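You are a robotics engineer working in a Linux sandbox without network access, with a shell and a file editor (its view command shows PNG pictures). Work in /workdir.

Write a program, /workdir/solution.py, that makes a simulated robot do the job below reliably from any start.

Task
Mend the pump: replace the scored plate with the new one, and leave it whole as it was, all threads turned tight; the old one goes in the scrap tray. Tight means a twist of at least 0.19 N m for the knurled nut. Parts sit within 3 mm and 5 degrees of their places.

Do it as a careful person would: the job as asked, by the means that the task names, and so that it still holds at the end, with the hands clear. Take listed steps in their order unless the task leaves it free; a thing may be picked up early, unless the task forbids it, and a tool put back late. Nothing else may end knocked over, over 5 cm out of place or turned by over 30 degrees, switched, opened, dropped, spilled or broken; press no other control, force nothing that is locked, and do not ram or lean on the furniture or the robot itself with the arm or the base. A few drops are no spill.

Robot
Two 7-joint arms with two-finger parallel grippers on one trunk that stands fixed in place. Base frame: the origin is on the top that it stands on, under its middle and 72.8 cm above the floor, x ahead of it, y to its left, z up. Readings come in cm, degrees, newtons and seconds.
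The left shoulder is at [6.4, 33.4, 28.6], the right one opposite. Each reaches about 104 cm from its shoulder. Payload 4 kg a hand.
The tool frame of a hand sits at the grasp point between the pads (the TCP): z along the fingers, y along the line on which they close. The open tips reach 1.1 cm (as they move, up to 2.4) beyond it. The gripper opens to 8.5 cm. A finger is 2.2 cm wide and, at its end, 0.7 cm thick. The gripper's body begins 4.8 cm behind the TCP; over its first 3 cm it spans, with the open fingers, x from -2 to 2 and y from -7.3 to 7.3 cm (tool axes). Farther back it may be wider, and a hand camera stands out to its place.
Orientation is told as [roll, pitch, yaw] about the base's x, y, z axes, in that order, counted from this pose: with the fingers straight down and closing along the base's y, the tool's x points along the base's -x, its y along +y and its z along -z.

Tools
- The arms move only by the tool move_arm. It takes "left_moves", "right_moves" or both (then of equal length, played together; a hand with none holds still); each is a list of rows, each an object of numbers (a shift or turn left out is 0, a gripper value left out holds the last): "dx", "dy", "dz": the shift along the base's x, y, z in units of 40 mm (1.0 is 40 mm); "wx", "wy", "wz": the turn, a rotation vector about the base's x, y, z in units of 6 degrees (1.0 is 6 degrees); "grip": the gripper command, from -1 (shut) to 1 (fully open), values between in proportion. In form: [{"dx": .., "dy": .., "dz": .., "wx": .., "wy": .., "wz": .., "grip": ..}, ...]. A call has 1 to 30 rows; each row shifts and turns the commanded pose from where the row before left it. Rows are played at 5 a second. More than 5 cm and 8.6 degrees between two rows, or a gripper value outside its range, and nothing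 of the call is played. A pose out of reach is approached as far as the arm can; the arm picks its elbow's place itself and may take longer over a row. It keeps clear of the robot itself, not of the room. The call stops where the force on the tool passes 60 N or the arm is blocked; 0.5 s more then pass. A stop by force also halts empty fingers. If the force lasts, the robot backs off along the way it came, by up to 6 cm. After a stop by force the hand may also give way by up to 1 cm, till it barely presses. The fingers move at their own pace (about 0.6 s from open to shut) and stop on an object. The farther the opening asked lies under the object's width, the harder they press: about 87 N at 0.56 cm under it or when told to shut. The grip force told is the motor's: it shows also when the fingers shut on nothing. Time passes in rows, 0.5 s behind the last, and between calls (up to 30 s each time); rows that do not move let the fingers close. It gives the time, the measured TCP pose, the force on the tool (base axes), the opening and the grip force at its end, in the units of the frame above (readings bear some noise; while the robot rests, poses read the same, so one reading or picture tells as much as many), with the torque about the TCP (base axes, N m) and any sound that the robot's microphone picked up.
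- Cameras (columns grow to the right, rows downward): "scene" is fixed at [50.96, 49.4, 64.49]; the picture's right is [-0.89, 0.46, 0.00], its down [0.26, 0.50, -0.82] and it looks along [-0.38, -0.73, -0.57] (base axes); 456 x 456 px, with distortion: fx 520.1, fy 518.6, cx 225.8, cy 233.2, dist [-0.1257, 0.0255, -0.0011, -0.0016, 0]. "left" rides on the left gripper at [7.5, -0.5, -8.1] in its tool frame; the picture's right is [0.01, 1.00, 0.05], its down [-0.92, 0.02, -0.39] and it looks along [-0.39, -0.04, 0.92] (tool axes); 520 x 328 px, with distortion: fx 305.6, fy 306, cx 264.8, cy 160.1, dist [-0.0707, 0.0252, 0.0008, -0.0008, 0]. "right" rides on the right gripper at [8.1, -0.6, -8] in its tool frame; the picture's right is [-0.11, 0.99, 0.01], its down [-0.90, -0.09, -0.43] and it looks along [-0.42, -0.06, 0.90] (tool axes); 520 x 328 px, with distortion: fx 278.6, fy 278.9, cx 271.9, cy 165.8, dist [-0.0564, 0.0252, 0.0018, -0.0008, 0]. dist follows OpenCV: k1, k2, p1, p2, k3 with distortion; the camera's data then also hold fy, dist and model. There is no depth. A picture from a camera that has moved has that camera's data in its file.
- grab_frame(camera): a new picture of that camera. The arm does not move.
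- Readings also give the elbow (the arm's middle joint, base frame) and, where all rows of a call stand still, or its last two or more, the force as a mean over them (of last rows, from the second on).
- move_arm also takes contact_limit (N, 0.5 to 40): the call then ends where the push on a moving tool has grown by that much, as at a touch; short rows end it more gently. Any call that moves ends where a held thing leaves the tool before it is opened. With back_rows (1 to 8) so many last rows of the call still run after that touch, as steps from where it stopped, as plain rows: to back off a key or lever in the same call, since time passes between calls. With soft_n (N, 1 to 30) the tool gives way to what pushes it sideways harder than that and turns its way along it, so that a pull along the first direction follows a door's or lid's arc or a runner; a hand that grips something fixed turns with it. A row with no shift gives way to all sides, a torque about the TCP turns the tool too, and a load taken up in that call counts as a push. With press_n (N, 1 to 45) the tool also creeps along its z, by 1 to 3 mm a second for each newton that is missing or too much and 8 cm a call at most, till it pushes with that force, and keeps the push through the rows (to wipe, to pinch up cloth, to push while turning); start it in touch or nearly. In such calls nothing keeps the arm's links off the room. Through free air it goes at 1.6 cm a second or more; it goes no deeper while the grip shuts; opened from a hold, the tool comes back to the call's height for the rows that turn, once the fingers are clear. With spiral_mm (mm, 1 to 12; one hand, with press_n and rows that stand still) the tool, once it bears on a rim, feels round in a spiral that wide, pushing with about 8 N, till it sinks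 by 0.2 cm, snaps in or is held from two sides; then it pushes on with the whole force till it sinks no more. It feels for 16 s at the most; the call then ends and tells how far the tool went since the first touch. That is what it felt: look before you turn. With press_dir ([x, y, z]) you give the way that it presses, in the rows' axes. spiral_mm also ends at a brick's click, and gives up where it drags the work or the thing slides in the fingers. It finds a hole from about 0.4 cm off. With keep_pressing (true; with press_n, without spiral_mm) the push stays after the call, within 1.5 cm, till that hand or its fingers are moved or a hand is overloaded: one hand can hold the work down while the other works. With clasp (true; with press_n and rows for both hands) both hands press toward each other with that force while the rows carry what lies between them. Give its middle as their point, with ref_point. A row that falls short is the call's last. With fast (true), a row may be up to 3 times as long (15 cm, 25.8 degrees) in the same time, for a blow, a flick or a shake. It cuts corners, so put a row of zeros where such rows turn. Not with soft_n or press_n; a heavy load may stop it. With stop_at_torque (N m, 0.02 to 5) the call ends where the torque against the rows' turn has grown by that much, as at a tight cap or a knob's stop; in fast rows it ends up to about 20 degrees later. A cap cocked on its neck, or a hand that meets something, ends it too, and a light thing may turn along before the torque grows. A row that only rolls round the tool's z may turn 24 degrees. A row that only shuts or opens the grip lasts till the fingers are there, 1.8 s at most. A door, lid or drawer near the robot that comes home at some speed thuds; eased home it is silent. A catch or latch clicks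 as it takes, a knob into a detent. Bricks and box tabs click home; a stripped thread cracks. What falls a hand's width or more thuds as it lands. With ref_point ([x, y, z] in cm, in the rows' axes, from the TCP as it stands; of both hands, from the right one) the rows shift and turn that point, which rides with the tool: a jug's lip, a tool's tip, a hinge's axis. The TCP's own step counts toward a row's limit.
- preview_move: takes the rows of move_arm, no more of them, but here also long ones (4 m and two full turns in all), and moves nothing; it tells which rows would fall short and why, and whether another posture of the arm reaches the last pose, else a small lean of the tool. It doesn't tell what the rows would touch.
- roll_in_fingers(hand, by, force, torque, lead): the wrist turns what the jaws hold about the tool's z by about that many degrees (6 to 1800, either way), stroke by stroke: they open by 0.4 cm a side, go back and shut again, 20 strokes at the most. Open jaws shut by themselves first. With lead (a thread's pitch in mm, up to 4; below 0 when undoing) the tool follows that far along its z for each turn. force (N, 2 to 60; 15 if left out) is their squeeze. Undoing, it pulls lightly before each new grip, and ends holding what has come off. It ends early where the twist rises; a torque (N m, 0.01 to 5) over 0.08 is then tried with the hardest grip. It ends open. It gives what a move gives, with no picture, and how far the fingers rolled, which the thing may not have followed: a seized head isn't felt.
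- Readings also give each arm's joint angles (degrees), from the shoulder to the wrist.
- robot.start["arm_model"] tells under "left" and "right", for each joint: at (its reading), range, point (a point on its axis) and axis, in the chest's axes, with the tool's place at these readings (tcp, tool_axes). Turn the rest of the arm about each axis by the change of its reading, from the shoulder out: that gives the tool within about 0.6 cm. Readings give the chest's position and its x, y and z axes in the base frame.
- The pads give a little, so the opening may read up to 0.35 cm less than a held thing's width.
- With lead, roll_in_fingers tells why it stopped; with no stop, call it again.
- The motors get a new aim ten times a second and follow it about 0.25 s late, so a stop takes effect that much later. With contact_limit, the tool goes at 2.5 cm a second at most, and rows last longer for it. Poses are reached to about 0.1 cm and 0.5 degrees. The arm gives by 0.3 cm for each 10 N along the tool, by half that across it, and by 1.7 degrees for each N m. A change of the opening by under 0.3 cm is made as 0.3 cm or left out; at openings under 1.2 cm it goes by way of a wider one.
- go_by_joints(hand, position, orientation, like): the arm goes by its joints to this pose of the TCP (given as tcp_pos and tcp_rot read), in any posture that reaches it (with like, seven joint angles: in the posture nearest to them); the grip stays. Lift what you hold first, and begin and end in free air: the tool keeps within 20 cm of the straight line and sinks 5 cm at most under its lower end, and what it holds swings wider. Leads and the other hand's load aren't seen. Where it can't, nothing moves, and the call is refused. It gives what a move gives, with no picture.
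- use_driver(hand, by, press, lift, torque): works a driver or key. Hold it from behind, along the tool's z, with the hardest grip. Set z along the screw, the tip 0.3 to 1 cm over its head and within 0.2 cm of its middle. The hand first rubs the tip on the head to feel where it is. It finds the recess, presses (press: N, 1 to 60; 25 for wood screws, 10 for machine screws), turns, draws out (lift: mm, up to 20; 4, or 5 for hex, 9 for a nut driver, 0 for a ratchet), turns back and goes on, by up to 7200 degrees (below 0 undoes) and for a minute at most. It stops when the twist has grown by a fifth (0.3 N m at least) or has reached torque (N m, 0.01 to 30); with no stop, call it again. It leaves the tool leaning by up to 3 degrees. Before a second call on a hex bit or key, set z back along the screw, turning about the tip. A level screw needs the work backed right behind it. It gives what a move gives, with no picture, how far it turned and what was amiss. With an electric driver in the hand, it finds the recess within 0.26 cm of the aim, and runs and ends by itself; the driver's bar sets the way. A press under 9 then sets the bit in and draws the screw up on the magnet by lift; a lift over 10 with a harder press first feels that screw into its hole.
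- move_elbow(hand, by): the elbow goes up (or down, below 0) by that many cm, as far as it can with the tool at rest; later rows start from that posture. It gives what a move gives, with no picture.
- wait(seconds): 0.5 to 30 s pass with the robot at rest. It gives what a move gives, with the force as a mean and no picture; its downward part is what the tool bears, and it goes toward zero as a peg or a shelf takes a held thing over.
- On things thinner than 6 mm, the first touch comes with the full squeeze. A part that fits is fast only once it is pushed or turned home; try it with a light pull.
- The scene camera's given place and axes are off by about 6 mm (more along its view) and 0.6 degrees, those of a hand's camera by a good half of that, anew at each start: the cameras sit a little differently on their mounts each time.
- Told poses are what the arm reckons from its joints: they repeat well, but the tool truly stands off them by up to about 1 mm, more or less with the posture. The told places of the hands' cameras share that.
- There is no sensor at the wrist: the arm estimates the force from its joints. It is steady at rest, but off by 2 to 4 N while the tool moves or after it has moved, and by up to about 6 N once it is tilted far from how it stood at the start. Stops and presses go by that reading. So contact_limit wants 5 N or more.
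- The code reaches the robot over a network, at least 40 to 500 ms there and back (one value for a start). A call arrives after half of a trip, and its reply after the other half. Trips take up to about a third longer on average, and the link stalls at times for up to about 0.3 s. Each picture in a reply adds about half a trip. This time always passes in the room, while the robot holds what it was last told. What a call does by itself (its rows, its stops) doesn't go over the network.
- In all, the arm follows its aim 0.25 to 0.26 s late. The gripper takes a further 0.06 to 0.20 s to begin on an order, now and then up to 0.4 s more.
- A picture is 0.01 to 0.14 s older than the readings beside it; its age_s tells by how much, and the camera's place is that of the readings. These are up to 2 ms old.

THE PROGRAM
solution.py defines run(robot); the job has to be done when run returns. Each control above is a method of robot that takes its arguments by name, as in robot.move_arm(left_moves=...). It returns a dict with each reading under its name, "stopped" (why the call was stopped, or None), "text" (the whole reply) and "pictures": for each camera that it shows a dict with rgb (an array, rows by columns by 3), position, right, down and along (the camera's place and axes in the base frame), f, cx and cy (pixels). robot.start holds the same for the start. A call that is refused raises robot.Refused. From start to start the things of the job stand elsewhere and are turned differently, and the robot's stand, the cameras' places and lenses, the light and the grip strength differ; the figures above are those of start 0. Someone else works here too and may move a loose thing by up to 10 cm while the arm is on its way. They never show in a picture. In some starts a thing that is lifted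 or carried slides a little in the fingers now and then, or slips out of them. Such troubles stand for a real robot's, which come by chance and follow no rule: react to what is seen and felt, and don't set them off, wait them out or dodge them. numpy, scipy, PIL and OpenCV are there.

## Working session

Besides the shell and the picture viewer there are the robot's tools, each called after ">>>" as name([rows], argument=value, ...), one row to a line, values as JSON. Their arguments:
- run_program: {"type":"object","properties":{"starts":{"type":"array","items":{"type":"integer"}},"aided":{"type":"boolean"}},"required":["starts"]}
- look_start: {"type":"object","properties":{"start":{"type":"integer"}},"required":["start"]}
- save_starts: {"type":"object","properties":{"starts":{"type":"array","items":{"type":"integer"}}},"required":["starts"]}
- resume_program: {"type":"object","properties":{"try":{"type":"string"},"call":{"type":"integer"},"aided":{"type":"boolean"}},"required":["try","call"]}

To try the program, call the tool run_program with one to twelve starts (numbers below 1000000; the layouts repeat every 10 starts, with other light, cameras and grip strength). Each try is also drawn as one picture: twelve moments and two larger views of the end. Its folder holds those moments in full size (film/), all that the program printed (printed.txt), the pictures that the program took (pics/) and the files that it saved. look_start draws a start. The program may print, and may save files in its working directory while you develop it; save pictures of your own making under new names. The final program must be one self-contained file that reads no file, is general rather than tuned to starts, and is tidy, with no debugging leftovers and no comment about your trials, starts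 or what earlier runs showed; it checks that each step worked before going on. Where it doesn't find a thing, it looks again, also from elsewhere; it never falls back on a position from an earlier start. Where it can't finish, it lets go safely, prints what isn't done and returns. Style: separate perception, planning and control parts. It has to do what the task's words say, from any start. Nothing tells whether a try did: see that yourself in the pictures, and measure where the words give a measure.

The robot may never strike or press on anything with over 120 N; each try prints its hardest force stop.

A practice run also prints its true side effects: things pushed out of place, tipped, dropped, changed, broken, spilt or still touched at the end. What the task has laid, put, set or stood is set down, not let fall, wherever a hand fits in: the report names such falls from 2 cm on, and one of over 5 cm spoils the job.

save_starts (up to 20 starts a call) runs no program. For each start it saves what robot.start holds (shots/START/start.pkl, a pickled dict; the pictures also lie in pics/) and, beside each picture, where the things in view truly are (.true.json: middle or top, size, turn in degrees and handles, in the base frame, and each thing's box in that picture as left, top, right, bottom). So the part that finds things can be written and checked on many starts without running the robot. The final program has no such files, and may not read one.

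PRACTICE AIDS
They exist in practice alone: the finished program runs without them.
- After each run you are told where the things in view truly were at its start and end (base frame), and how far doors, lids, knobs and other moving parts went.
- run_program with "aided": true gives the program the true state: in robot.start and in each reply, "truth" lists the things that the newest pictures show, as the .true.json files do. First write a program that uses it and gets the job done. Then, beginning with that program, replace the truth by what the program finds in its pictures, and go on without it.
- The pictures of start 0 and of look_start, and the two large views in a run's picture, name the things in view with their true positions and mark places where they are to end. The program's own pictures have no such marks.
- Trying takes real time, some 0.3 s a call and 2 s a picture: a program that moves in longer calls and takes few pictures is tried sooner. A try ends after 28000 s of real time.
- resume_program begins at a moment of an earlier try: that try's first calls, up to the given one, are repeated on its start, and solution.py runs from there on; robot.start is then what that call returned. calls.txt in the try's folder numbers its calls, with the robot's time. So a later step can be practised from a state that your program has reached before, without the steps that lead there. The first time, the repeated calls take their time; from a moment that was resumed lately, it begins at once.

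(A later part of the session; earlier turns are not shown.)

```bash
cd /workdir && sed -n 1,400p src/p5_control.py
```

```text
# ======================================================================================
# Control
# ======================================================================================

class Mishap(Exception):
    """A step did not work, and may be tried anew."""


class OutOfReach(Mishap):
    """The arm has no way to a pose, and stays in free air."""


READY, FOLDED = (9.5, 71.6, 98.9), (-8.0, 40.0, 60.0)  # the bends of shoulder, elbow and wrist
STILL = {"dx": 0.0}
TIGHT = 0.19  # N m
# The camera's side, its distance, and how far beside the pump it is aimed.
CALIBRATION_LOOKS = [(-135, 21, 2), (-90, 33, -11), (-45, 21, -4), (45, 21, 4), (90, 33, 11), (135, 21, -2)]


def rows_through(poses):
    steps = [np.r_[(end - start)[:3, 3] / 4, rotation_between(start, end) / 6] for start, end in zip(poses, poses[1:])]
    return [dict(zip(("dx", "dy", "dz", "wx", "wy", "wz"), step.tolist())) for step in steps]


def paced(way, pace, turn_pace=8.0, most=None):
    """Poses along the way, one for each row. Downward it goes slowly enough for a stop by force to be gentle."""
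    legs = list(zip(way, way[1:]))
    times = np.cumsum([0] + [max(*np.divide(difference(start, end), (pace, turn_pace)), (start - end)[2, 3] / 1.2, 1e-6)
                             for start, end in legs])
    count = min(int(np.ceil(times[-1])), most or np.inf)
    marks = np.interp(np.linspace(0, times[-1], count + 1), times, np.arange(len(way)))
    return [between(*legs[int(mark)], [mark % 1])[0] for mark in marks[:-1]] + [way[-1]]


class Arm:
    """One arm with its gripper and its camera."""

    def __init__(self, robot, hand):
        self.robot, self.hand = robot, hand
        self.read(robot.start)
        self.mount = inverse(self.pose) @ View(robot.start["pictures"][hand]).pose
        self.azimuth = bearing(self.pose[:2, 3] - COLUMNS[hand])  # a direction in which it is known to have room
        self.sense = np.sign(robot.start["arm_model"][hand]["axis"][0][2])
        self.white, self.correction, self.level = None, np.eye(4), None
        self.loaded, self.pressed = False, 0.0

    def read(self, reply):
        position, angles, self.opening, self.squeeze, force, moment, self.joints = (
            reply[f"{self.hand}_{name}"]
            for name in ("tcp_pos", "tcp_rot", "grip_width", "gripper_force", "ft_force", "moment", "joint angles"))
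        self.pose = frame(Rotation.from_euler("xyz", angles, degrees=True).as_matrix() * [-1, 1, -1], position)
        self.push, self.twist = force[2], moment[2]

    def look(self):
        picture = self.robot.grab_frame(camera=self.hand)["pictures"][self.hand]
        return View(picture, self.white, self.correction, self.pose, self.opening)

    def wait(self, seconds):
        self.read(self.robot.wait(seconds=seconds))

    def stand(self, bends):
        """Go by the joints into a posture high above the bench. The robot doesn't always find the way at once."""
        pitches = np.cumsum(bends)
        up, out = np.array([UPPER_ARM, FOREARM, WRIST_TO_TCP]) @ direction(pitches)
        pose = (shift(*COLUMNS[self.hand], SHOULDER_LEVEL) @ turn(z=self.azimuth) @ shift(out, 0, up)
                @ turn(y=pitches[2] - 180) @ FINGERS_DOWN)
        for twist in (0, 10, -10, 25, -25):
            angles = Rotation.from_matrix((pose @ turn(z=-twist))[:3, :3] * [-1, 1, -1]).as_euler("xyz", degrees=True)
            like = np.array([self.sense * self.azimuth, bends[0], 0, bends[1], 0, bends[2], self.sense * twist])
            with contextlib.suppress(self.robot.Refused):
                return self.read(self.robot.go_by_joints(hand=self.hand, position=pose[:3, 3].tolist(),
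                                                         orientation=angles.tolist(), like=like.tolist()))
        raise Mishap(f"the {self.hand} arm finds no way to its posture")

    def play(self, rows, **options):
        """Play rows. Tells whether they ran to their end."""
        for first in range(0, len(rows), 30):
            reply = self.robot.move_arm(**{f"{self.hand}_moves": rows[first:first + 30]}, **options)
            self.read(reply)
            if self.loaded and (self.squeeze < 3 or "left the tool" in (reply["stopped"] or "")):
                self.loaded = False
                raise Mishap("a part slipped out of the fingers")
            if reply["stopped"]:
                self.pressed = 0.0
                return False
        return True

    def grip(self, opening):
        """Move the fingers, and stop pressing. Tells by how much the twist on the tool fell as they moved."""
        before = self.twist
        self.play([{"grip": float(2 * opening / FULLY_OPEN - 1)}, STILL])
        fall = before - self.twist
        if self.pressed:
            self.aim_lower(-self.pressed)
        return fall

    def can_follow(self, way):
        rows = rows_through(paced(way, 3.0, most=30))
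        return "fall short" not in self.robot.preview_move(**{f"{self.hand}_moves": rows})["text"]

    def follow(self, way, pace, turn_pace=8.0, **options):
        return self.play(rows_through(paced(way, pace, turn_pace)) + [STILL], **options)

    def go(self, target, pace=1.2, within=0.06):
        """Go straight to a pose, and make up for what is missed."""
        for _ in range(3):
            distance, angle = difference(self.pose, target)
            if distance < within and angle < 7 * within:
                return
            if not self.follow([self.pose, target], pace):
                raise Mishap("the arm was stopped")
        if difference(self.pose, target)[0] > within + 0.3:
            raise Mishap("the arm fell short")

    def feel_to(self, target, pace=0.3):
        """Go straight to a pose, or till something is in the way. Tells how far off it stays."""
        while True:
            before = self.pose
            arrived = self.follow([self.pose, target], pace, contact_limit=9)
            if arrived or difference(before, target)[0] - difference(self.pose, target)[0] < 0.12:
                return difference(self.pose, target)[0]

    def ease_to(self, target, slack, spin):
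        """Slide a held part along its pins to a pose, wriggling it where it catches. Tells whether it got there."""
        for width in (0.1, 0.13, 0.2, 0.28, 0.2):
            if self.feel_to(target, 0.4) < slack + width:
                return True
            phases = np.arange(0, 721, 45)
            swell = np.sin(np.radians(phases / 4)) ** 2
            x, y = 1.3 * width * swell * direction(phases).T
            pivot = shift(*self.pose[:3, 3])
            wriggle = (shift(x, y, np.clip((target - self.pose)[2, 3], -0.25, 0.15)) @ pivot
                       @ turn(z=spin * width * swell * np.sin(np.radians(1.5 * phases))) @ inverse(pivot) @ self.pose)
            self.play(rows_through([self.pose, *wriggle]))
        return False

    def roll(self, angle, turn_pace=8.4, **options):
        """Turn the tool about its own axis, anticlockwise from above. Tells whether it went all the way."""
        return self.follow(self.pose @ turn(z=-np.linspace(0, angle, 4)), 1.0, turn_pace, **options)

    def press(self, force):
        """Bear down with about this force, unless what is under the tool gives way."""
        height, wanted = self.pose[2, 3], self.push + force
        while wanted - self.push > 4 and self.pressed < force / 17 and self.pose[2, 3] > height - 0.15:
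            self.aim_lower(min((wanted - self.push) / 25, 0.7))
            if not self.pressed:
                raise Mishap("the arm was stopped")

    def aim_lower(self, depth):
        """Aim the tool lower than it can go. The arm gives like a spring, and splays outward unless aimed inward."""
        self.pressed += depth
        inward = unit(COLUMNS[self.hand] - self.pose[:2, 3])
        self.play(rows_through([np.eye(4), shift(*0.28 * depth * inward, -depth)]))

    def lift_elbow(self):
        """Rolling the tool swings the elbow out to the side; bring it back up if it is far out."""
        if abs(self.joints[2]) > 25:
            self.read(self.robot.move_elbow(hand=self.hand, by=15))


class Mover:
    """Moves one hand at a time about the bench, and looks at things with it."""

    def __init__(self, robot):
        self.robot = robot
        self.arms = {hand: Arm(robot, hand) for hand in COLUMNS}
        self.arm = None  # the one in use; the other is folded out of its way
        self.held, self.grasp = None, None
        self.scene = Scene()
        self.planner = Planner(self.scene)
        self.overviews = []
        self.pump_seen_by = None  # the arm that has seen the pump since it was last touched

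    @property
    def load(self):
        return apply(inverse(self.grasp), self.held.shape.hull) if self.held else NO_LOAD

    def unfold(self, hand):
        """Bring an arm into its working posture, and the other out of its way. This also rights a wrist that is bent over."""
        if self.arm is not self.arms[hand] or (self.arm.joints[5] < 0 and not self.held):
            if self.arm:
                self.withdraw()
                self.arm.stand(FOLDED)
            self.arm = self.arms[hand]
            self.arm.stand(READY)

    def use(self, hand):
        self.unfold(hand)
        if self.arm.level is None:
            self.calibrate()
        self.scene.level = self.arm.level

    def withdraw(self):
        place = COLUMNS[self.arm.hand] + 38 * direction(self.arm.azimuth)
        self.travel(shift(*place, 42) @ turn(z=self.arm.azimuth) @ FINGERS_DOWN)

    def above(self, tool, opening=None):
        return Terrain(self.scene).above(tool, opening or self.arm.opening, self.load, wary=False)

    def travel(self, goal, within=0.3):
        """Go to a pose in free air."""
        arm = self.arm
        way = Terrain(self.scene).route(arm.hand, arm.pose, goal, arm.opening, self.load)
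        arm.lift_elbow()
        if way is None or not arm.can_follow(way):
            self.planner.refused.append((arm.hand, goal))
            raise OutOfReach("the arm has no way to where it is needed")
        if not arm.follow(way, 2.0 if self.held else 3.0):
            raise Mishap("the arm was stopped")
        arm.go(goal, within=within)

    def look(self):
        for view in self.overviews:
            view.forget()
        if self.held:
            self.held.pose = self.arm.pose @ inverse(self.grasp)
        return self.arm.look()

    def look_at(self, target, distance, facing=None):
        arm = self.arm
        for _ in range(5):
            cost, tool = self.planner.viewpoint(arm.hand, arm.pose, arm.mount, self.load, target, distance, facing)
            if not np.isfinite(cost):
                break
            with contextlib.suppress(OutOfReach):
                self.travel(tool)
                if not self.held and arm.opening < FULLY_OPEN - 0.5:
                    arm.grip(FULLY_OPEN)
                return self.look()
        raise OutOfReach("the arm can't get a look")

    def hand_to_see(self, target):
        def cost(arm):
            look = self.planner.viewpoint(arm.hand, arm.pose, arm.mount, NO_LOAD, target, 25)[0]
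            return look + self.planner.CHANGE_OF_HANDS * (arm is not self.arm)
        return (self.arm if self.held else min(self.arms.values(), key=cost)).hand

    def survey(self):
        """Look all round from high up, with each hand in turn, and map the bench."""
        for arm in self.arms.values():
            arm.go(shift(z=max(38 - arm.pose[2, 3], 0)) @ arm.pose, 3.0, 1.0)
            arm.stand(READY)
            arm.stand(FOLDED)
        views = [View(self.robot.grab_frame(camera="scene")["pictures"]["scene"])]
        views[0].white = white_of(views)
        for arm in self.arms.values():
            arm.stand(READY)
            for angle in (-135, 90, 90, 90):
                arm.roll(angle)
                views.append(arm.look())
            arm.roll(-135)
            arm.stand(FOLDED)
            arm.white = white_of(views[-4:])
            for view in views[-4:]:
                view.white = arm.white
        self.arm, self.overviews = None, views
        self.scene.map_bench(views, [])

    def feel_bench(self):
        """The bench's height as the hand in use reckons it."""
        arm = self.arm
        tool = self.planner.bare_spot(arm.hand, arm.pose)
        arm.grip(3.0)
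        self.travel(shift(z=2.5) @ tool)
        if arm.feel_to(shift(z=-2.5) @ tool) < 0.3:
            raise Mishap("the bench wasn't felt")
        level = arm.pose[2, 3] - fingertip(arm.opening)
        arm.go(shift(z=3) @ arm.pose, within=0.3)
        return level

    def calibrate(self):
        """Find how the camera of the hand in use sits, by looks all round the pump; at first, the pump's size too."""
        arm, scene = self.arm, self.scene
        first = all(other.level is None for other in self.arms.values())
        scene.level = self.feel_bench()
        scene.move_pump(scene.on_bench(scene.pump.pose))
        views = []
        for side, distance, aside in CALIBRATION_LOOKS:
            facing = bearing(scene.pump.centre[:2] - COLUMNS[arm.hand]) + side
            views.append(self.look_at(scene.pump.centre + at_height(aside * direction(facing + 90), 0), distance, facing))
        self.overviews += views
        sightings = scene.pump_sightings(views)
        if len(sightings) >= 4:
            arm.correction, pose, size = calibrate(sightings, scene.assembly, scene.on_bench(sightings[0][1]), 0.04 * first)
            scene.resize(size)
            scene.stand_pump(pose)
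        elif first:
            scene.forget_pump()
            raise Mishap("the pump wasn't seen from enough sides")
        arm.level, self.pump_seen_by = scene.level, None

    def check_pump(self, view):
        self.pump_seen_by = self.arm if self.scene.spot_pump(view) else None
        if not self.pump_seen_by:
            raise Mishap("the pump isn't where it was")

    def look_at_pump(self):
        """Make sure of the pump's pose, from other sides if need be."""
        scene = self.scene
        facings = [None, *heading(scene.pump.pose) + np.array([0, 90, 180, 270])]
        if not any(scene.spot_pump(self.look_at(scene.pump.centre, 28, facing)) for facing in facings):
            raise Mishap("the pump isn't to be seen")
        self.pump_seen_by = self.arm

    def find_pump(self):
        scene = self.scene
        hints = scene.sightings(scene.assembly, self.overviews, scene.level, np.arange(0, 360, 10))[:4]
        for pose in hints + [shift(*place, scene.level) for place in scene.bench.stations([25, 0])]:
            target = pose[:3, 3] + 4 * UP
            self.unfold(self.hand_to_see(target))
            view = self.look_at(target, 30)
            scene.stand_pump(scene.on_bench(pose))
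            match = scene.match_pump(view, 14, np.arange(0, 360, 8), FREE)
            if match.support > SURE and tilt(match.pose) < 8 and abs(match.pose[2, 3]) < 5:
                scene.stand_pump(scene.on_bench(match.pose))
                scene.map_bench(self.overviews + [view], scene.things())
                return
            scene.forget_pump()
        raise Mishap("the pump isn't to be seen")

    def find_tray(self):
        """Look for the tray where it was or seems to be, from several sides; else all over the bench."""
        scene = self.scene
        hinted = scene.tray.pose is not None or scene.spot_tray(self.overviews)
        for place in [scene.tray.centre[:2]] if hinted else scene.bench.stations(scene.pump.centre):
            target, views = np.append(place, scene.level + TRAY_HEIGHT), []
            self.use(self.hand_to_see(target))
            for facing in (None, 0, 120, 240) if hinted else (None,):
                views.append(self.look_at(target, 32, facing))
                views[-1].clear = views[-1].sight_past(scene.parts_that_are("held"))
                if scene.spot_tray(views):
                    self.overviews += views
                    return
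        scene.tray.pose = None
        raise Mishap("the scrap tray isn't to be seen")

    def find(self, part):
        """Look for a part: where it was last or seems to be, and then all over the bench."""
        scene = self.scene
        if part.pose is None:
            hints = scene.sightings(part.shape, self.overviews, scene.level + 1, np.arange(0, 180, 10))[:4]
        else:
            hints = [part.pose]
        for pose in itertools.chain(hints, self.sweep(part, (hints + [scene.pump.pose])[0][:3, 3])):
            guess = replace(part, pose=pose)
            with contextlib.suppress(OutOfReach):
                self.use(self.hand_to_see(guess.centre))
                view = self.look_at(guess.centre, 22)
                if length(guess.centre - scene.pump.centre) < 12 and scene.spot_pump(view):
                    self.pump_seen_by = self.arm
                if scene.spot(guess, view):
                    part.pose, part.state = guess.pose, guess.state
                    scene.spot_neighbours(part, view)
                    self.overviews.append(view)
                    return
        raise Mishap(f"the {part.name} isn't to be seen")

    def sweep(self, part, near):
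        """Look over the bench, outward from a point. Yields the poses where the part seems to be."""
        for place in self.scene.bench.stations(near):
            guess = replace(part, pose=shift(*place, self.scene.level))
            with contextlib.suppress(OutOfReach):
                self.use(self.hand_to_see(guess.centre))
                match = best_of(self.scene.candidates(guess, self.look_at(guess.centre, 30), 18))
                if match.support > HINTED:
                    yield match.pose


class Fitter(Mover):
    """Handles the pump's parts."""
    ATTEMPTS = 12

    def __init__(self, robot):
        super().__init__(robot)
        self.hold_down = 10  # the force on a nut that keeps the pump from turning on the bench
        self.twists = {}  # those measured on each nut

    def attempt(self, step, *arguments):
        """Do a step, anew after each mishap. Raises the last mishap if it never works."""
        for count in range(1, self.ATTEMPTS + 1):
            try:
                if count > 1:
                    self.recover()
                return step(*arguments)
            except (Mishap, self.robot.Refused):
                if count == self.ATTEMPTS:
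                    raise

    def recover(self):
        """Take note of a dropped part, bring the hand up into free air, and see whether the pump was moved."""
        arm, part = self.arm, self.held
        if not arm:
            return
        if part and not arm.loaded:
            self.scene.drop(part, arm.pose @ inverse(self.grasp))
            self.held = self.pump_seen_by = None
            arm.wait(2.0)
        if not self.held and (part or arm.squeeze > 3 or arm.pressed):
            arm.grip(min(arm.opening + 1.2, FULLY_OPEN))
        self.rise()
```

```bash
cd /workdir && sed -n 400,740p src/p5_control.py
```

```text
        self.rise()
        if arm.level is not None and not self.pump_seen_by:
            with contextlib.suppress(Mishap):
                self.look_at_pump()

    def rise(self, least=0.0):
        """Lift the hand and its load clear of the things; where the other arm bars that, a little away from it."""
        arm = self.arm
        target = self.above(shift(z=least) @ arm.pose)
        if difference(arm.pose, target)[0] < 0.3:
            return
        away = shift(*unit(arm.pose[:2, 3] + COLUMNS[arm.hand] - sum(COLUMNS.values())))
        if self.held:
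            if not any(arm.ease_to(pose, 0.4, self.held.wriggle) for pose in (target, away @ target)):
                raise Mishap(f"the {self.held.name} doesn't come free")
            return
        try:
            arm.go(target, within=0.3)
        except Mishap:
            arm.go(away @ target, within=0.5)

    def see(self, part, within=np.inf):
        """Look at a part from here, where it should not be farther off than given."""
        view, before = self.look(), part.pose
        if difference(part.pose, self.scene.seat_of(part))[0] < 3:
            self.check_pump(view)
        if not self.scene.spot(part, view):
            part.state = "lost"
            raise Mishap(f"the {part.name} isn't where it was")
        if length(apply(part.pose, part.shape.hull) - apply(before, part.shape.hull)).max() > within:
            raise Mishap(f"the {part.name} has moved")

    def close_on(self, part, grasp, hardest=False):
        """Bring the fingers down round a part, guided by sight, and close them."""
        arm = self.arm
        tool, width = part.pose @ grasp, part.width_in(grasp)
        opening = Terrain(self.scene, [part]).opening_at(tool, width)
        hover = shift(z=max(self.above(tool, opening)[2, 3] - tool[2, 3], 3.5))
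        self.travel(hover @ tool)
        arm.grip(opening)
        for within, lift in ((2.0, hover), (0.6, np.eye(4))):
            before = part.pose
            self.see(part, within)
            tool = carried_along(part, before, tool)
            arm.go(lift @ tool)
            blocked = lift is hover and arm.feel_to(tool, 0.5) > 0.3
            if blocked:
                self.planner.refused.append((arm.hand, tool))
                raise Mishap(f"the fingers didn't get round the {part.name}")
        if length(part.centre - self.scene.pump.centre) < 9:
            self.pump_seen_by = None
        arm.grip(0 if hardest else max(width - 0.5, 0))
        if arm.squeeze < 5 or abs(arm.opening - width) > 0.45:
            raise Mishap(f"the fingers didn't close on the {part.name}")

    def take_up(self, part):
        self.held, self.grasp, part.state = part, inverse(part.pose) @ self.arm.pose, "held"
        self.arm.loaded = True

    def check_hold(self, view):
        if not self.scene.spot_held(self.held, view, self.arm.pose):
            raise Mishap(f"the {self.held.name} isn't to be seen in the fingers")
        self.grasp = inverse(self.held.pose) @ self.arm.pose

    def pick(self, part, move):
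        self.use(move.hand)
        if move.place == "seat" and self.pump_seen_by is not self.arm:
            self.look_at_pump()
        if part.is_nut and part.state == "seated":
            self.unscrew(part)
        else:
            self.close_on(part, move.grasp)
            self.scene.note_spin(part)
            self.take_up(part)
        self.rise()
        self.check_hold(self.look())

    def put(self, part, move):
        (self.insert if move.place == "seat" else self.set_down)(part, move)
        self.let_go(part)
        self.rise(3.5)
        self.see(part)

    def set_down(self, part, move):
        """Lower the held part till it touches the bench or the tray's floor."""
        arm, wary = self.arm, shift(z=(TRAY_HEIGHT + 1) * (move.place == "tray"))
        self.travel(self.above(wary @ move.goal @ self.grasp))
        self.check_hold(self.look())
        tool = move.goal @ self.grasp
        arm.go(self.above(wary @ tool), within=0.2)
        if arm.feel_to(shift(z=-0.12) @ tool) > 0.6:
            if move.place == "tray":
                self.rise(3)
                self.find_tray()
            else:
                self.scene.note_obstacle(part, move.goal)
            raise Mishap(f"something is in the way of the {part.name}")

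    def insert(self, part, move):
        """Lower the held part into its seat; a nut, onto the start of its thread."""
        arm, scene = self.arm, self.scene

        def hover():
            self.travel(self.above(part.twin_near(scene.seat_of(part), move.goal) @ self.grasp))
            return self.look()

        if self.pump_seen_by is not arm and not part.is_round:
            self.look_at_pump()
        view = hover()
        self.check_hold(view)
        if part.is_round:
            self.check_pump(view)
        elif not scene.shows_pump(view):  # a plate may hide all of it
            if not scene.shows_pump(self.look_at(scene.pump.centre, 28)):
                self.look_at_pump()
            self.check_hold(hover())
        tool = part.twin_near(scene.seat_of(part), part.pose) @ self.grasp
        entry = shift(z=part.design.entry * part.scale - part.seat[2, 3] + 0.3) @ tool
        arm.go(shift(z=arm.pose[2, 3] - tool[2, 3]) @ tool, within=0.2)
        self.pump_seen_by = None
        if arm.feel_to(entry, 0.5) < 0.3:
            arm.go(entry)
            end, slack = (0.4, 0.45) if part.is_nut else (-0.08, 0.12)
            if arm.ease_to(shift(z=end) @ tool, slack, part.wriggle):
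                return
        raise Mishap(f"the {part.name} doesn't go into its seat")

    def let_go(self, part):
        arm = self.arm
        part.pose, part.state = arm.pose @ inverse(self.grasp), "loose"
        self.held, arm.loaded = None, False
        arm.grip(Terrain(self.scene, [part]).opening_at(arm.pose, part.width_in(self.grasp)))

    def shove(self, part):
        """Shove a part that the fingers can't get round."""
        move = self.planner.shove(part, self.arm.hand)
        if not np.isfinite(move.cost):
            part.state = "lost"
            raise Mishap(f"no hand can get at the {part.name}")
        self.use(move.hand)
        arm, tool = self.arm, part.pose @ move.grasp
        self.travel(self.above(shift(z=3.5) @ tool, 4.0))
        arm.grip(4.0)
        self.see(part, 0.7)
        self.planner.refused.append((arm.hand, tool))
        arm.grip(NEARLY_SHUT)
        arm.feel_to(shift(z=-1) @ tool)
        arm.press(7)
        offset = (move.goal @ move.grasp - tool)[:2, 3]
        part.pose, part.state, self.pump_seen_by = move.goal, "lost", None
        arm.follow([arm.pose, shift(*offset) @ arm.pose], 0.4, contact_limit=18)
        arm.grip(NEARLY_SHUT)
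        self.rise(6)

    def bring(self, part, place):
        """Bring a part to its seat, into the tray or onto the bench, from wherever it is."""
        for _ in range(14):
            if part.state == "lost":
                self.find(part)
            if self.scene.is_at(part, place):
                return
            move = self.planner.move(part, place, self.arm.hand, self.grasp if self.held else None)
            if np.isfinite(move.cost):
                (self.put if self.held else self.pick)(part, move)
            elif part.state == "loose":
                self.shove(part)
            else:
                raise Mishap(f"no hand can move the {part.name}")
        raise Mishap(f"the {part.name} doesn't stay where it is put")

    def slide_pump(self, goal):
        """Slide the closed pump over the bench, as far toward the goal as a hand can, unless it stands near it."""
        scene = self.scene
        terrain = Terrain(scene, [scene.pump, *scene.parts_that_are("seated")])
        for pose in between(scene.pump.pose, scene.on_bench(goal), [1, 0.85, 0.7]):
            distance, angle = difference(scene.pump.pose, pose)
            if distance < 1.2 and angle < 8:
                return
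            move = self.planner.slide(terrain, pose, self.arm.hand)
            if np.isfinite(move.cost):
                break
        else:
            raise Mishap("no hand can slide the pump")
        self.use(move.hand)
        arm, cover = self.arm, scene.parts["cover"]
        self.close_on(cover, move.grasp)
        arm.go(scene.on_bench(pose) @ inverse(scene.pump.pose) @ arm.pose, 0.5, 0.3)
        scene.move_pump(scene.on_bench(pose))
        arm.grip(cover.width + 1.2)
        self.rise()
        self.check_pump(self.look())
        if difference(scene.pump.pose, pose)[0] > 1.2:
            raise Mishap("the pump didn't slide along")

    def grip_nut(self, nut, way, hardest):
        """Grip a nut at the start of a stroke, anticlockwise (1) or clockwise (-1). Gives the stroke's angle."""
        arm = self.arm
        tools = self.planner.strokes(Terrain(self.scene, [nut]), arm.hand, nut, nut.pose)[::way]
        if len(tools) < 8:
            raise Mishap(f"there is no room to turn the {nut.name}")
        if difference(arm.pose, tools[0])[0] > 1:
            self.close_on(nut, inverse(nut.pose) @ tools[0], hardest)
        else:
            arm.grip(nut.width + 0.9)
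            if abs(arm.joints[2]) > 58:
                arm.roll(twist_of(arm.hand, tools[len(tools) // 2]) - twist_of(arm.hand, arm.pose))
                arm.lift_elbow()
            arm.roll(twist_of(arm.hand, tools[0]) - twist_of(arm.hand, arm.pose))
            before = nut.pose
            self.see(nut, 1.0)
            arm.go(carried_along(nut, before, tools[0]))
            arm.grip(0 if hardest else nut.width - 0.45)
        return 6.0 * (len(tools) - 1)

    def turn_nut(self, nut, angle, step=360):
        """Turn the gripped nut, with a look after each step. Tells whether the pump stayed behind, as it should."""
        count = int(np.ceil(abs(angle) / step))
        for _ in range(count):
            before = self.scene.pump.pose
            if abs(angle) < 20:
                self.arm.roll(angle, 4)
            else:
                self.arm.roll(angle / count, stop_at_torque=0.5 if angle < 0 else 1.0)
            self.see(nut)
            if np.sign(angle) * heading(self.scene.pump.pose @ inverse(before)) > 3 + 0.015 * abs(angle) / count:
                return False
        return True

    def hold_harder(self):
        self.hold_down = min(self.hold_down + 13, 36)

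    def loosen(self, nut):
        """Start a nut turning. At the very top of its thread it may be caught, till it is turned in a little."""
        if self.scene.rise_of(nut) > 0.45:
            self.grip_nut(nut, -1, False)
            self.arm.press(6)
            self.turn_nut(nut, -60, 30)
            return
        for _ in range(4):
            self.grip_nut(nut, 1, True)
            self.arm.press(self.hold_down)
            if self.turn_nut(nut, 15) and self.turn_nut(nut, 15):
                return
            self.hold_harder()
        raise Mishap(f"the {nut.name} doesn't turn")

    def unscrew(self, nut):
        """Undo a nut till it rises no more and is seen to come off its stud, and keep hold of it."""
        self.loosen(nut)
        highest, idle = -np.inf, 0
        for count in range(60):
            stroke = self.grip_nut(nut, 1, False)
            if self.scene.rise_of(nut) > highest + 0.06:
                highest, idle = self.scene.rise_of(nut), 0
            if not self.turn_nut(nut, stroke, 360 if count else 30):
                raise Mishap(f"the pump turns with the {nut.name}")
            idle += stroke
            if idle > 560:
                if self.comes_off(nut):
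                    return
                idle = 0
        raise Mishap(f"the {nut.name} doesn't come off")

    def comes_off(self, nut):
        """Lift the gripped nut a little. If the pump comes along, let it down again."""
        arm, low = self.arm, self.arm.pose
        self.take_up(nut)
        arm.follow([low, shift(z=0.9) @ low], 0.3)
        if self.scene.pump_stands_flat(self.look()):
            return True
        arm.go(low, 0.3)
        self.let_go(nut)
        self.see(nut)
        return False

    def screw_down(self, nut):
        """Run a nut down its stud till it is about a turn from its seat. If it binds, take it off again."""
        self.bring(nut, "seat")
        for count in range(60):
            free = 360 * (self.scene.rise_of(nut) - 0.1) / THREAD_PITCH
            if free < 60:
                return
            stroke = self.grip_nut(nut, -1, False)
            self.arm.press(6)
            if not self.turn_nut(nut, -min(stroke, free), 360 if count else 40):
                if self.scene.rise_of(nut) < 0.25:
                    return
                self.unscrew(nut)
                break
        raise Mishap(f"the {nut.name} doesn't run down its stud")

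    def strain(self, nut):
        """Turn a nut in by short steps, for a stroke at most, till it resists. Gives the twist that it then bears.

        The wrist's reading drifts as the arm moves, so the twist is measured by its fall as the fingers let go.
        """
        arm = self.arm
        stroke = self.grip_nut(nut, -1, True)
        lowest, readings = arm.pose[2, 3] - 0.3, []
        arm.press(self.hold_down)
        for _ in range(int(stroke // 10)):
            if not self.turn_nut(nut, -10):
                self.hold_harder()
                break
            readings.append(arm.twist)
            if arm.pose[2, 3] < lowest or surely_over(readings, TIGHT, 0.35):
                break
        on_cover = arm.pose[2, 3] < lowest - 0.15
        return arm.grip(nut.width + 0.9) * (not on_cover)

    def tighten(self, nut):
        """Turn a nut, with the pump pressed onto the bench, till it is measured to be tight."""
        self.screw_down(nut)
        twists, before = self.twists.setdefault(nut, []), self.scene.pump.pose
        for count in itertools.count():
            if surely_over(twists, TIGHT, 0.22):
                break
            if count == 8 or difference(self.scene.pump.pose, before)[1] > 22:
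                raise Mishap(f"the {nut.name} doesn't get tight")
            twists.append(self.strain(nut))
        self.rise(3.5)
        self.see(nut)
        if self.scene.rise_of(nut) > 0.15:
            raise Mishap(f"the {nut.name} stays high on its stud")


def surely_over(readings, value, doubt):
    """Whether the last few readings lie over the value by more than their doubt, which is less for more of them."""
    return any(np.mean(readings[-count:]) > value + doubt / np.sqrt(count) for count in range(1, len(readings) + 1))


def carried_along(part, before, tool):
    """The tool's pose at a part that has moved from a pose; a round part's spin doesn't matter."""
    pose = part.pose
    if part.is_round:
        pose = pose @ turn(z=heading(inverse(pose) @ before))
    return pose @ inverse(before) @ tool
```

```bash
cd /workdir && cat src/p4_plan.py
```

```text
# ======================================================================================
# Planning
# ======================================================================================
# Costs are weighed against each other as cm of travel; what can't be done costs infinitely much.

def ramp(value, easy, limit):
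    """A cost that is nil up to the easy value, grows toward the limit, and is infinite past it."""
    share = (value - easy) / (limit - easy)
    return np.where(share > 1, np.inf, 20 * np.maximum(share, 0) ** 2)


def wrist_of(hand, tools):
    """The wrist's place from the shoulder."""
    return tools[..., :3, 3] - WRIST_TO_TCP * tools[..., :3, 2] - at_height(COLUMNS[hand], SHOULDER_LEVEL)


def twist_of(hand, tools):
    """The way that the hand's camera faces, from the way that the arm points."""
    return wrapped(heading(tools @ FINGERS_DOWN) - bearing(wrist_of(hand, tools)))


def posture_cost(hand, tools):
    """How near the arm comes to its limits, and to the trunk, with its elbow up."""
    wrist = wrist_of(hand, tools)
    span, outward = length(wrist), unit(wrist[..., :2])
    kink = np.arccos(np.clip((FOREARM ** 2 + span ** 2 - UPPER_ARM ** 2) / (2 * FOREARM * span), -1, 1))
    slope = np.arcsin(wrist[..., 2] / span) - kink
    forearm = at_height(outward * np.cos(slope)[..., None], np.sin(slope))
    bend = np.degrees(np.arccos(np.clip((forearm * tools[..., :3, 2]).sum(-1), -1, 1)))
    other = sum(COLUMNS.values()) - COLUMNS[hand]
    to_pole, to_column = (length(place - outward * np.clip(outward @ place, 0, length(wrist[..., :2]))[..., None])
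                          for place in (-COLUMNS[hand], other - COLUMNS[hand]))
    gripper = apply(tools, np.array([[2.0, 0.0, -9.0]]))[..., 0, :2] - other
    lean = tilt(tools @ FINGERS_DOWN)
    return (ramp(span, 29, 25.5) + ramp(span, 69.5, 72.3) + ramp(bend, 28, 12) + ramp(bend, 100, 114)
            + ramp(np.abs(twist_of(hand, tools)) + lean / 2, 135, 165) + ramp(np.abs(bearing(wrist)), 140, 170)
            + ramp(to_pole, 9, 5.5) + ramp(to_column, 14, 10.5) + ramp(length(gripper), 14.8, 13.8)
            + ramp(lean, 45, 62) + 0.3 * lean)


def finger_points(opening):
    """Points on the ends of the fingers, in the tool's frame."""
    inner, tip = opening / 2, fingertip(opening)
    profile = [(inner, tip), (inner + 0.7, tip), (inner + 1.1, tip - 1.9), (inner + 1.55, tip - 2.9),
               (inner + 2.0, tip - 3.8), (inner + 2.6, tip - 4.4), (inner + 3.1, tip - 5.0)]
    return np.array([(x, side * y, z) for x in np.linspace(-1.1, 1.1, 4) for side in (-1, 1) for y, z in profile])


HAND_POINTS = np.vstack([  # the gripper's body, the camera, and the wrist
    at_height(lattice([-2.0, 2.0], np.linspace(-7.3, 7.3, 9)), -4.8).reshape(-1, 3),
    at_height(lattice(np.linspace(4.5, 10.3, 4), [-2.0, 0.0, 2.0]), -6.8).reshape(-1, 3),
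    *[at_height(4.8 * direction(np.arange(0, 360, 45)), z) for z in (-9.0, -17.0, -26.0, -35.0)],
])
TO_TRUNK = Map.distance_to(Map.relief([ROBOT], 0) > 100)


def widened(layer, radius):
    size = 2 * round(radius / Map.STEP) + 1
    return cv2.dilate(layer, cv2.getStructuringElement(cv2.MORPH_ELLIPSE, (size, size)))


class Terrain:
    """What the tool has to keep clear of: the known things, and as much as unknown clutter could rise."""

    def __init__(self, scene, without=(), ghosts=()):
        bench = scene.bench
        self.known = Map.relief([*scene.things(without), *ghosts, ROBOT], scene.level)
        self.near = widened(self.known, 0.8)
        self.clutter = scene.level + widened(scene.clutter, 1.6)
        self.tops = widened(np.where(self.known < 100, self.known, scene.level), 1.2)
        self.feared = np.maximum(self.tops, self.clutter)
        self.room = Map.distance_to(~bench.free | (self.known > scene.level + 0.1))
        self.inland = Map.distance_to(~bench.inside) - Map.distance_to(bench.inside)

    def cost(self, hand, tools, opening):
        """The cost of having the tool at each of these poses."""
        costs = np.array(posture_cost(hand, tools))
        usable, fingers = np.isfinite(costs), finger_points(opening)
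        costs[usable] += (ramp(headroom(self.known, tools[usable], fingers), -0.1, -0.35)
                          + 5 * (headroom(self.near, tools[usable], fingers) < -0.35)
                          + ramp(headroom(self.near, tools[usable], HAND_POINTS), 1.2, 0.3)
                          + 4 * np.maximum(1.5 - headroom(self.clutter, tools[usable], HAND_POINTS), 0))
        return costs

    def opening_at(self, tool, width):
        """How wide the fingers can stand at this pose, round something of this width."""
        roomy = widened(self.known, Map.STEP)
        gaps = [gap for gap in (1.6, 2.4) if headroom(roomy, tool, finger_points(width + gap)) > -0.1]
        return min(width + max(gaps, default=0.9), FULLY_OPEN)

    def above(self, tools, opening, load, wary=True):
        """The tool's poses, raised till the hand and its load are clear of the things; if wary, of clutter too."""
        points = np.vstack([finger_points(opening), HAND_POINTS, load])
        return shift(z=np.maximum(1.5 - headroom(self.feared if wary else self.tops, tools, points), 0)) @ tools

    def route(self, hand, start, goal, opening, load):
        """The tool's way to a goal: round the arm's own column, and over what stands between.

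        A load may slip, so it stays low, and over bare bench where it can.
        """
        best, least = None, np.inf
        for bulge in disc_of_points(22, 5.5):
            tools = swing(hand, start, goal, bulge)
            if len(load):
                tools[1:-1, 2, 3] = 0
            heights = self.above(tools, opening, load)[:, 2, 3]
            tools[:, 2, 3] = ndimage.maximum_filter1d(ndimage.grey_closing(heights, 9), 3)
            way, under = np.vstack([[start], tools, [goal]]), Map.cells(tools[:, :3, 3])
            gaps = TO_TRUNK[Map.cells(apply(tools, np.vstack([HAND_POINTS, load])))].min(1)
            risk = 2 * heights.max() + (self.room[under] < 1).sum() + 0.1 * np.maximum(8 - self.inland[under], 0).sum()
            cost = (length(np.diff(way[:, :3, 3], axis=0)).sum() + ramp(gaps, 3, 0.1)[1:-1].sum()
                    + posture_cost(hand, tools[2:-2]).max(initial=0) + risk * (1 if len(load) else 0.1))
            if cost < least:
                best, least = way, cost
        return best


def swing(hand, start, goal, bulge):
    """Close poses from the start to the goal as the arm's joints would pass them, but for a sideways bulge."""
    ends = np.array([start, goal])
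    wrists, twists = wrist_of(hand, ends)[:, :2], twist_of(hand, ends)
    azimuths = bearing(wrists)
    leans = turn(z=-azimuths) @ ends @ FINGERS_DOWN @ turn(z=-twists)
    values = np.column_stack([length(wrists), azimuths, twists, ends[:, 2, 3],
                              Rotation.from_matrix(leans[:, :3, :3]).as_rotvec(degrees=True)])
    count = 3 + int(np.abs(values[1] - values[0]) @ [1, 1, 0.15, 0, 0.3, 0.3, 0] + 2 * length(bulge))
    radius, azimuth, twist, height, *lean = np.linspace(*values, count).T
    tools = turn(z=azimuth) @ turn(*lean) @ turn(z=twist) @ FINGERS_DOWN
    wrists = COLUMNS[hand] + radius[:, None] * direction(azimuth) + np.outer(np.sin(np.linspace(0, np.pi, count)), bulge)
    tools[:, :3, 3] = at_height(wrists + WRIST_TO_TCP * tools[:, :2, 2], height)
    return tools


def upper_side(part, up):
    """The bearing, in its own frame, of the side of a tipped part that points most along a vector."""
    if part.is_round:
        return bearing(up) * (length(up[:2]) > 0.08)
    return np.copysign(90, up[1])


def grasps_of(part):
    """The ways to take the part across, and their costs. The hand can lean about the line on which it closes."""
    design = part.design
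    if part.is_round:
        leans = np.arange(-135, 136, 7.5) if tilt(part.pose) > 20 else np.arange(-45, 46, 15)
        choices = upper_side(part, part.pose[2]) + np.arange(0, 360, 15), leans, [0], [0]
    else:
        choices = [0, 180], np.arange(-40, 41, 5), [0, 2, -2, 4, -4], {0, max(part.shape.height - 0.7, 0)}
    spin, lean, along, shallow = np.array(list(itertools.product(*choices)), float).T
    sine, cosine = np.abs(np.sin(np.radians(lean))), np.cos(np.radians(lean))
    level = design.grip_level * part.scale + design.pinch * np.abs(cosine) + 1.1 * sine + shallow
    if part.is_round:
        level = np.minimum(level, design.grip_top * part.scale - 0.45)
    grasps = (shift(along, 0, level) @ turn(z=spin) @ turn(y=lean) @ FINGERS_DOWN
              @ shift(z=design.pinch - fingertip(part.width)))
    return grasps, 0.7 * np.abs(lean) + 3 * along ** 2 + 30 * shallow


def face_grasps_of(part):
    """The ways to take a part on its side from face to face, and their costs."""
    alongs, leans = ([0], range(-30, 31, 15)) if part.is_round else ([0, 2, -2, 4, -4], range(-40, 41, 10))
    along, lean = np.array(list(itertools.product(alongs, leans)), float).T
    tip = -0.6 if part.is_round else part.width / 2 - 1.2
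    on_side = turn(y=-90) @ turn(z=-upper_side(part, part.pose[2])) @ shift(*-part.shape.middle)
    grasps = (inverse(on_side) @ shift(0, along, tip) @ turn(x=lean) @ turn(z=[90, -90])[:, None] @ FINGERS_DOWN
              @ shift(z=-fingertip(part.shape.height)))
    return grasps.reshape(-1, 4, 4), np.tile(150 + 0.7 * np.abs(lean) + 3 * along ** 2, 2)


@dataclass
class Move:
    """One carry of a part: by which hand, held how, and to where."""
    cost: float
    hand: str = None
    grasp: np.ndarray = None
    goal: np.ndarray = None
    place: str = None  # "seat", "tray" or "bench"; none for a slide or a shove


def cheapest(moves):
    return min(moves, key=lambda move: move.cost, default=Move(np.inf))


class Planner:
    """Chooses hands, grasps, viewpoints and places on the bench."""
    CHANGE_OF_HANDS, CHANGE_OF_GRASP, TURNED_ROUND = 25, 70, 120

    def __init__(self, scene):
        self.scene = scene
        self.reserved = {}  # room on the bench that is kept for a part
        self.refused = []  # poses that an arm turned out not to reach

    def costs(self, terrain, hand, tools, opening):
        costs = terrain.cost(hand, tools, opening)
        for other, pose in self.refused:
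            alike = (length((tools - pose)[..., :2, 3]) < 3) & (length((tools - pose)[..., :3, 0]) < 0.4)
            costs = costs + 40 * alike * (other == hand)
        return costs

    def holding_costs(self, terrain, hand, part, poses, grasps):
        """The cost of each of the grasps of a part, at a pose or at each of several."""
        tools, widths = poses[..., None, :, :] @ grasps, part.width_in(grasps)
        costs = np.zeros(tools.shape[:-2])
        for width in np.unique(widths):
            costs[..., widths == width] = self.costs(terrain, hand, tools[..., widths == width, :, :], width + 0.9)
        return costs

    def bare_spot(self, hand, tool):
        """The tool's pose for a touch of the bare bench near the pump, with the fingers nearly shut."""
        terrain = Terrain(self.scene)
        places = Map.PLACES[::5, ::5][terrain.room[::5, ::5] > 0]
        facings = turn(z=bearing(places - COLUMNS[hand]) + twist_of(hand, tool))
        tools = shift(*places.T, self.scene.level + fingertip(3.0)) @ facings @ FINGERS_DOWN
        costs = (self.costs(terrain, hand, tools, 3.0) + length(places - self.scene.pump.centre[:2])
                 + ramp(terrain.room[Map.cells(places)], 8, 4))
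        return tools[costs.argmin()]

    def viewpoint(self, hand, tool, mount, load, target, distance, facing=None):
        """The cost and the tool's pose of a look at the target, past any load; if it can be, from a given side."""
        aim = unit(np.array([0.55 * bool(len(load)), 0, 1]))
        facings = np.arange(0, 360, 15.0)
        leans = turn(*disc_of_points(38, 12.5).T)
        attitudes = (leans[:, None] @ turn(z=facings) @ FINGERS_DOWN).reshape(-1, 4, 4)
        terrain, options = Terrain(self.scene), []
        wanted = heading(tool @ FINGERS_DOWN) if facing is None else facing
        for farther in (0, 5, 12):
            aimed_at = apply(attitudes @ mount, aim[None] * (distance + farther))[:, 0]
            tools = shift(*(target - aimed_at).T) @ attitudes
            raised = terrain.above(tools, FULLY_OPEN, load)[:, 2, 3] - tools[:, 2, 3]
            costs = (self.costs(terrain, hand, tools, FULLY_OPEN) + 2 * farther + 6 * raised
                     + (0.04 if facing is None else 0.3) * np.abs(wrapped(heading(tools @ FINGERS_DOWN) - wanted)))
            options.append((costs.min(), tools[costs.argmin()]))
        return min(options, key=lambda option: option[0])

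    def goals(self, part, place):
        """The poses that the part may end in, in its seat or in the tray, and their costs."""
        if place == "seat":
            poses = part.twins(self.scene.seat_of(part))
            return poses, self.TURNED_ROUND * (np.arange(len(poses)) > 0) * (not part.is_nut)
        tray = self.scene.tray
        x, y, yaw, half_turn = np.array(list(itertools.product(range(-2, 3), (-0.5, 0, 0.5), (-6, 0, 6), (0, 180)))).T
        poses = shift(x, y, TRAY_WALL) @ turn(z=yaw + half_turn)
        leeway = (tray.shape.corners.max(0) - np.abs(apply(poses, part.shape.corners)))[..., :2].min((1, 2))
        return tray.pose @ poses, ramp(leeway, 2.5, 1.0) + np.abs(x) + 4 * np.abs(y) + 0.5 * np.abs(yaw)

    def berths(self, part, terrain, near, side):
        """Poses on the free bench for the part, and their costs.

        One that has tipped this side up may be let go aslant, to settle by itself, or be laid on its side first.
        """
        slants, slant_costs = np.array([(0, 0)] if tilt(part.pose) < 40 else [(0, 0), (50, 40)] if not part.is_round
                                       else [(0, 0), (14, 20), (28, 60), (90, 150)]).T
        yaws = np.arange(0, 360, 30 if part.is_round else 15) + heading(part.pose) + side
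        attitudes = standing(part.shape, (turn(z=yaws)[:, None] @ turn(y=-slants) @ turn(z=-side)).reshape(-1, 4, 4))
        places = Map.PLACES[::5, ::5][terrain.room[::5, ::5] > 3]
        haul, brink = (1.0, 20) if part.is_round else (0.5, 10)  # what can roll stays near, and well inland
        hurdles = widened(terrain.clutter, 3)
        costs = (sum(haul * length(places - point[:2]) + hurdles[Map.cells(np.linspace(point[:2], places, 30))].max(0)
                     for point in near)
                 + np.maximum(brink - terrain.inland[Map.cells(places)], 0)
                 + np.maximum(10 - TO_TRUNK[Map.cells(places)], 0) + 2 * np.maximum(COLUMNS["left"][0] - places[:, 0], 0))
        poses = shift(*places.T, self.scene.level)[:, None] @ attitudes
        room = np.column_stack([terrain.room[Map.cells(places[:, None] + hull[:, :2])].min(1)
                                for hull in apply(attitudes, part.shape.hull)])
        costs = (costs[:, None] + ramp(room, 5, 1.5) + np.tile(slant_costs, len(yaws))).ravel()
        usable = np.argsort(costs)[:np.isfinite(costs).sum()]
        return poses.reshape(-1, 4, 4)[usable], costs[usable]

    def move(self, part, place, hand_in_use, grasp=None, gone=()):
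        """The next carry that brings the part toward a place; by way of the bench, if one grasp won't do.

        A part that is already held comes with its grasp. For a later carry, some things will be gone.
        """
        ghosts = [ghost for other, ghost in self.reserved.items() if other is not part]
        terrain = Terrain(self.scene, [part, *gone])
        grasps, grasp_costs = map(np.concatenate, zip(grasps_of(part), face_grasps_of(part)))
        if grasp is None:
            departures = {hand: shortlist(grasps, grasp_costs + self.CHANGE_OF_HANDS * (hand != hand_in_use)
                                          + self.holding_costs(terrain, hand, part, part.pose, grasps))
                          for hand in COLUMNS}
        else:
            departures = {hand_in_use: (grasp[None], np.zeros(1))}
        best, arrivals, near = Move(np.inf), None, [part.centre]
        if place != "bench" and tilt(part.pose) < 40:
            goals, goal_costs = shortlist(*self.goals(part, place), 90)
            best = cheapest(self.carries(terrain, part, departures, goals, goal_costs, place))
            arrivals = {hand: shortlist(grasps, grasp_costs + self.CHANGE_OF_GRASP + (
                self.holding_costs(terrain, hand, part, goals, grasps) + goal_costs[:, None]).min(0))
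                for hand in COLUMNS}
            near.append(goals[0, :3, 3])
        side = upper_side(part, part.pose[2] if grasp is None else -grasp[:, 2])
        for kept_free in (ghosts, []):
            if best.cost > (self.CHANGE_OF_GRASP if kept_free is ghosts else 1000):
                berths = self.berths(part, Terrain(self.scene, [part], kept_free), near, side)
                best = cheapest([best, self.by_bench(terrain, part, departures, *berths, arrivals)])
        return best

    def carries(self, terrain, part, departures, goals, goal_costs, place):
        """The best carry to each of the goals."""
        moves = [[Move(np.inf)] for _ in goals]
        for hand, (grasps, grasp_costs) in departures.items():
            costs = self.holding_costs(terrain, hand, part, goals, grasps) + grasp_costs + goal_costs[:, None]
            for options, goal, row in zip(moves, goals, costs):
                options.append(Move(row.min(), hand, grasps[row.argmin()], goal, place))
        return [cheapest(options) for options in moves]

    def by_bench(self, terrain, part, departures, berths, berth_costs, arrivals):
        """The best carry to a berth from where one of the arrivals, if any are given, can take the part on."""
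        best = Move(np.inf)
        unavoidable = sum(min(costs[0] for _, costs in leg.values()) for leg in (departures, arrivals) if leg)
        for first in range(0, len(berths), 200):
            goals, costs = berths[first:first + 200], berth_costs[first:first + 200]
            if costs[0] + unavoidable >= best.cost:
                break
            if arrivals:
                costs = np.array([move.cost for move in self.carries(terrain, part, arrivals, goals, costs, "bench")])
            best = cheapest([best, *self.carries(terrain, part, departures, goals, costs, "bench")])
        return best

    def reserve(self, errands, hand):
        """Keep room on the bench for the parts that will need it on their way. Tells whether there is a way for all."""
        self.reserved.clear()
        moves = []
        for part, place in errands:
            moves.append(self.move(part, place, hand, gone=self.scene.parts_that_are("seated")))
            if moves[-1].place == "bench":
                fingers = [] if part.is_round else [block(3, part.width + 4, 0, 1, "grey")]
                self.reserved[part] = Thing(part.name, Shape(part.shape.solids + fingers), moves[-1].goal)
        return all(np.isfinite(move.cost) for move in moves)

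    def strokes(self, terrain, hand, nut, pose):
        """The tool's poses along the longest turn that a hand can give a nut at this pose, anticlockwise."""
        facings = bearing(pose[:2, 3] - COLUMNS[hand]) + np.arange(-150, 151, 6)
        height = nut.design.grip_level * nut.scale + fingertip(nut.width)
        tools = shift(*pose[:3, 3] + UP * height) @ turn(z=facings) @ FINGERS_DOWN
        runs = ndimage.label(self.costs(terrain, hand, tools, nut.width + 0.9) < 35)[0]
        tools = tools[runs == 1 + np.bincount(runs, minlength=2)[1:].argmax()]
        spare = max(len(tools) - 41, 0) // 2
        return tools[spare:spare + 41]

    def station_cost(self, terrain, hand, pose):
        """How awkward it would be for one hand to work upright on the pump at this pose."""
        cost = 0
        for part in map(self.scene.parts.get, ("first nut", "second nut", "scored plate")):
            if part.is_nut:
                tools = self.strokes(terrain, hand, part, pose @ part.seat)
                cost += ramp(len(tools), 30, 15)
            else:
                tools = pose @ part.seat @ shortlist(*grasps_of(part), 2)[0]
            lifted = shift(z=[0, 9])[:, None] @ tools
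            cost += self.costs(terrain, hand, lifted, part.width + 0.9).max(0).min(initial=np.inf)
        return cost

    def station(self):
        """The hand that is to work on the pump, and where the pump should stand for it."""
        pump = self.scene.pump
        terrain = Terrain(self.scene, [pump, *self.scene.parts_that_are("seated")])
        changes = sorted(itertools.product(disc_of_points(12, 1.5), range(-45, 46, 15)),
                         key=lambda change: 2 * length(change[0]) + 0.3 * abs(change[1]))
        best = Move(np.inf)
        for offset, yaw in changes:
            pose, effort = shift(*offset) @ pump.pose @ turn(z=yaw), 2 * length(offset) + 0.3 * abs(yaw)
            effort += 20 * (effort > 0)
            if effort >= best.cost:
                break
            option = cheapest(Move(effort + self.station_cost(terrain, hand, pose), hand, goal=pose) for hand in COLUMNS)
            if option.cost < best.cost and (not effort or self.can_slide(terrain, pose, option.hand)):
                best = option
        return best

    def can_slide(self, terrain, goal, hand):
        pump = self.scene.pump
        room = terrain.room[Map.cells(apply(between(pump.pose, goal, np.linspace(0, 1, 6)), pump.shape.hull))].min(1)
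        return room.min() >= min(room[0], 2) - 0.5 and np.isfinite(self.slide(terrain, goal, hand).cost)

    def slide(self, terrain, goal, hand_in_use):
        """How to slide the closed pump to a pose by its cover."""
        cover, poses = self.scene.parts["cover"], between(self.scene.pump.pose, goal, np.linspace(0, 1, 6))
        grasps, grasp_costs = grasps_of(cover)
        options = []
        for hand in COLUMNS:
            costs = self.holding_costs(terrain, hand, cover, poses @ cover.seat, grasps).max(0) + grasp_costs
            options.append(Move(costs.min() + self.CHANGE_OF_HANDS * (hand != hand_in_use), hand,
                                grasps[costs.argmin()], goal))
        return cheapest(options)

    def shove(self, part, hand_in_use):
        """How the fingertips can bring a hemmed-in part toward open bench: from behind it, or by bearing on its top."""
        terrain, hull = Terrain(self.scene, [part]), apply(part.pose, part.shape.hull)
        walls = (terrain.known > hull[:, 2].min() + 0.4) | ~self.scene.bench.free
        room = Map.distance_to(walls) - Map.distance_to(~walls)
        to_part = Map.distance_to(Map.relief([part], -np.inf) > -np.inf)
        top = apply(part.pose, 2 * part.shape.middle[None])[0] if tilt(part.pose) < 50 else part.centre + UP * part.width / 2
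        attitudes = (turn(*disc_of_points(30, 15).T)[:, None] @ turn(z=np.arange(0, 360, 30)) @ FINGERS_DOWN
                     @ shift(z=-fingertip(NEARLY_SHUT))).reshape(-1, 4, 4)
        options = []
        for angle, distance in itertools.product(heading(part.pose) + np.arange(0, 360, 15), (3, 6, 10)):
            way = at_height(direction(angle), 0.0)
            rooms = np.minimum(room[Map.cells(hull + np.linspace(0, distance, 8)[:, None, None] * way)], 3)
            gain = (rooms[-1] - rooms[0]).mean() + (rooms[-1].min() - rooms[0].min()) / 2
            if gain <= 0 or rooms.min() < min(rooms[0].min(), 0.5) - 0.5:
                continue
            trail = part.centre - np.arange(0, 12, 0.2)[:, None] * way
            behind = trail[np.argmax(to_part[Map.cells(trail)] > 1.6)]
            behind[2] = hull[:, 2].min()
            for touch, reach, doubt in ((behind, distance + 0.5, 0), (top, distance, 15)):
                tools = shift(*(touch + np.outer([0, reach / 2, reach], way)).T)[:, None] @ turn(z=angle) @ attitudes
                for hand in COLUMNS:
                    costs = self.costs(terrain, hand, tools, NEARLY_SHUT).max(0) + doubt + 2 * distance - 25 * gain
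                    options.append(Move(costs.min() + self.CHANGE_OF_HANDS * (hand != hand_in_use), hand,
                                        inverse(part.pose) @ tools[0, costs.argmin()], shift(*reach * way) @ part.pose))
        return cheapest(options)


def shortlist(poses, costs, count=30):
    best = np.argsort(costs, kind="stable")[:max(1, min(count, np.isfinite(costs).sum()))]
    return poses[best], costs[best]
```

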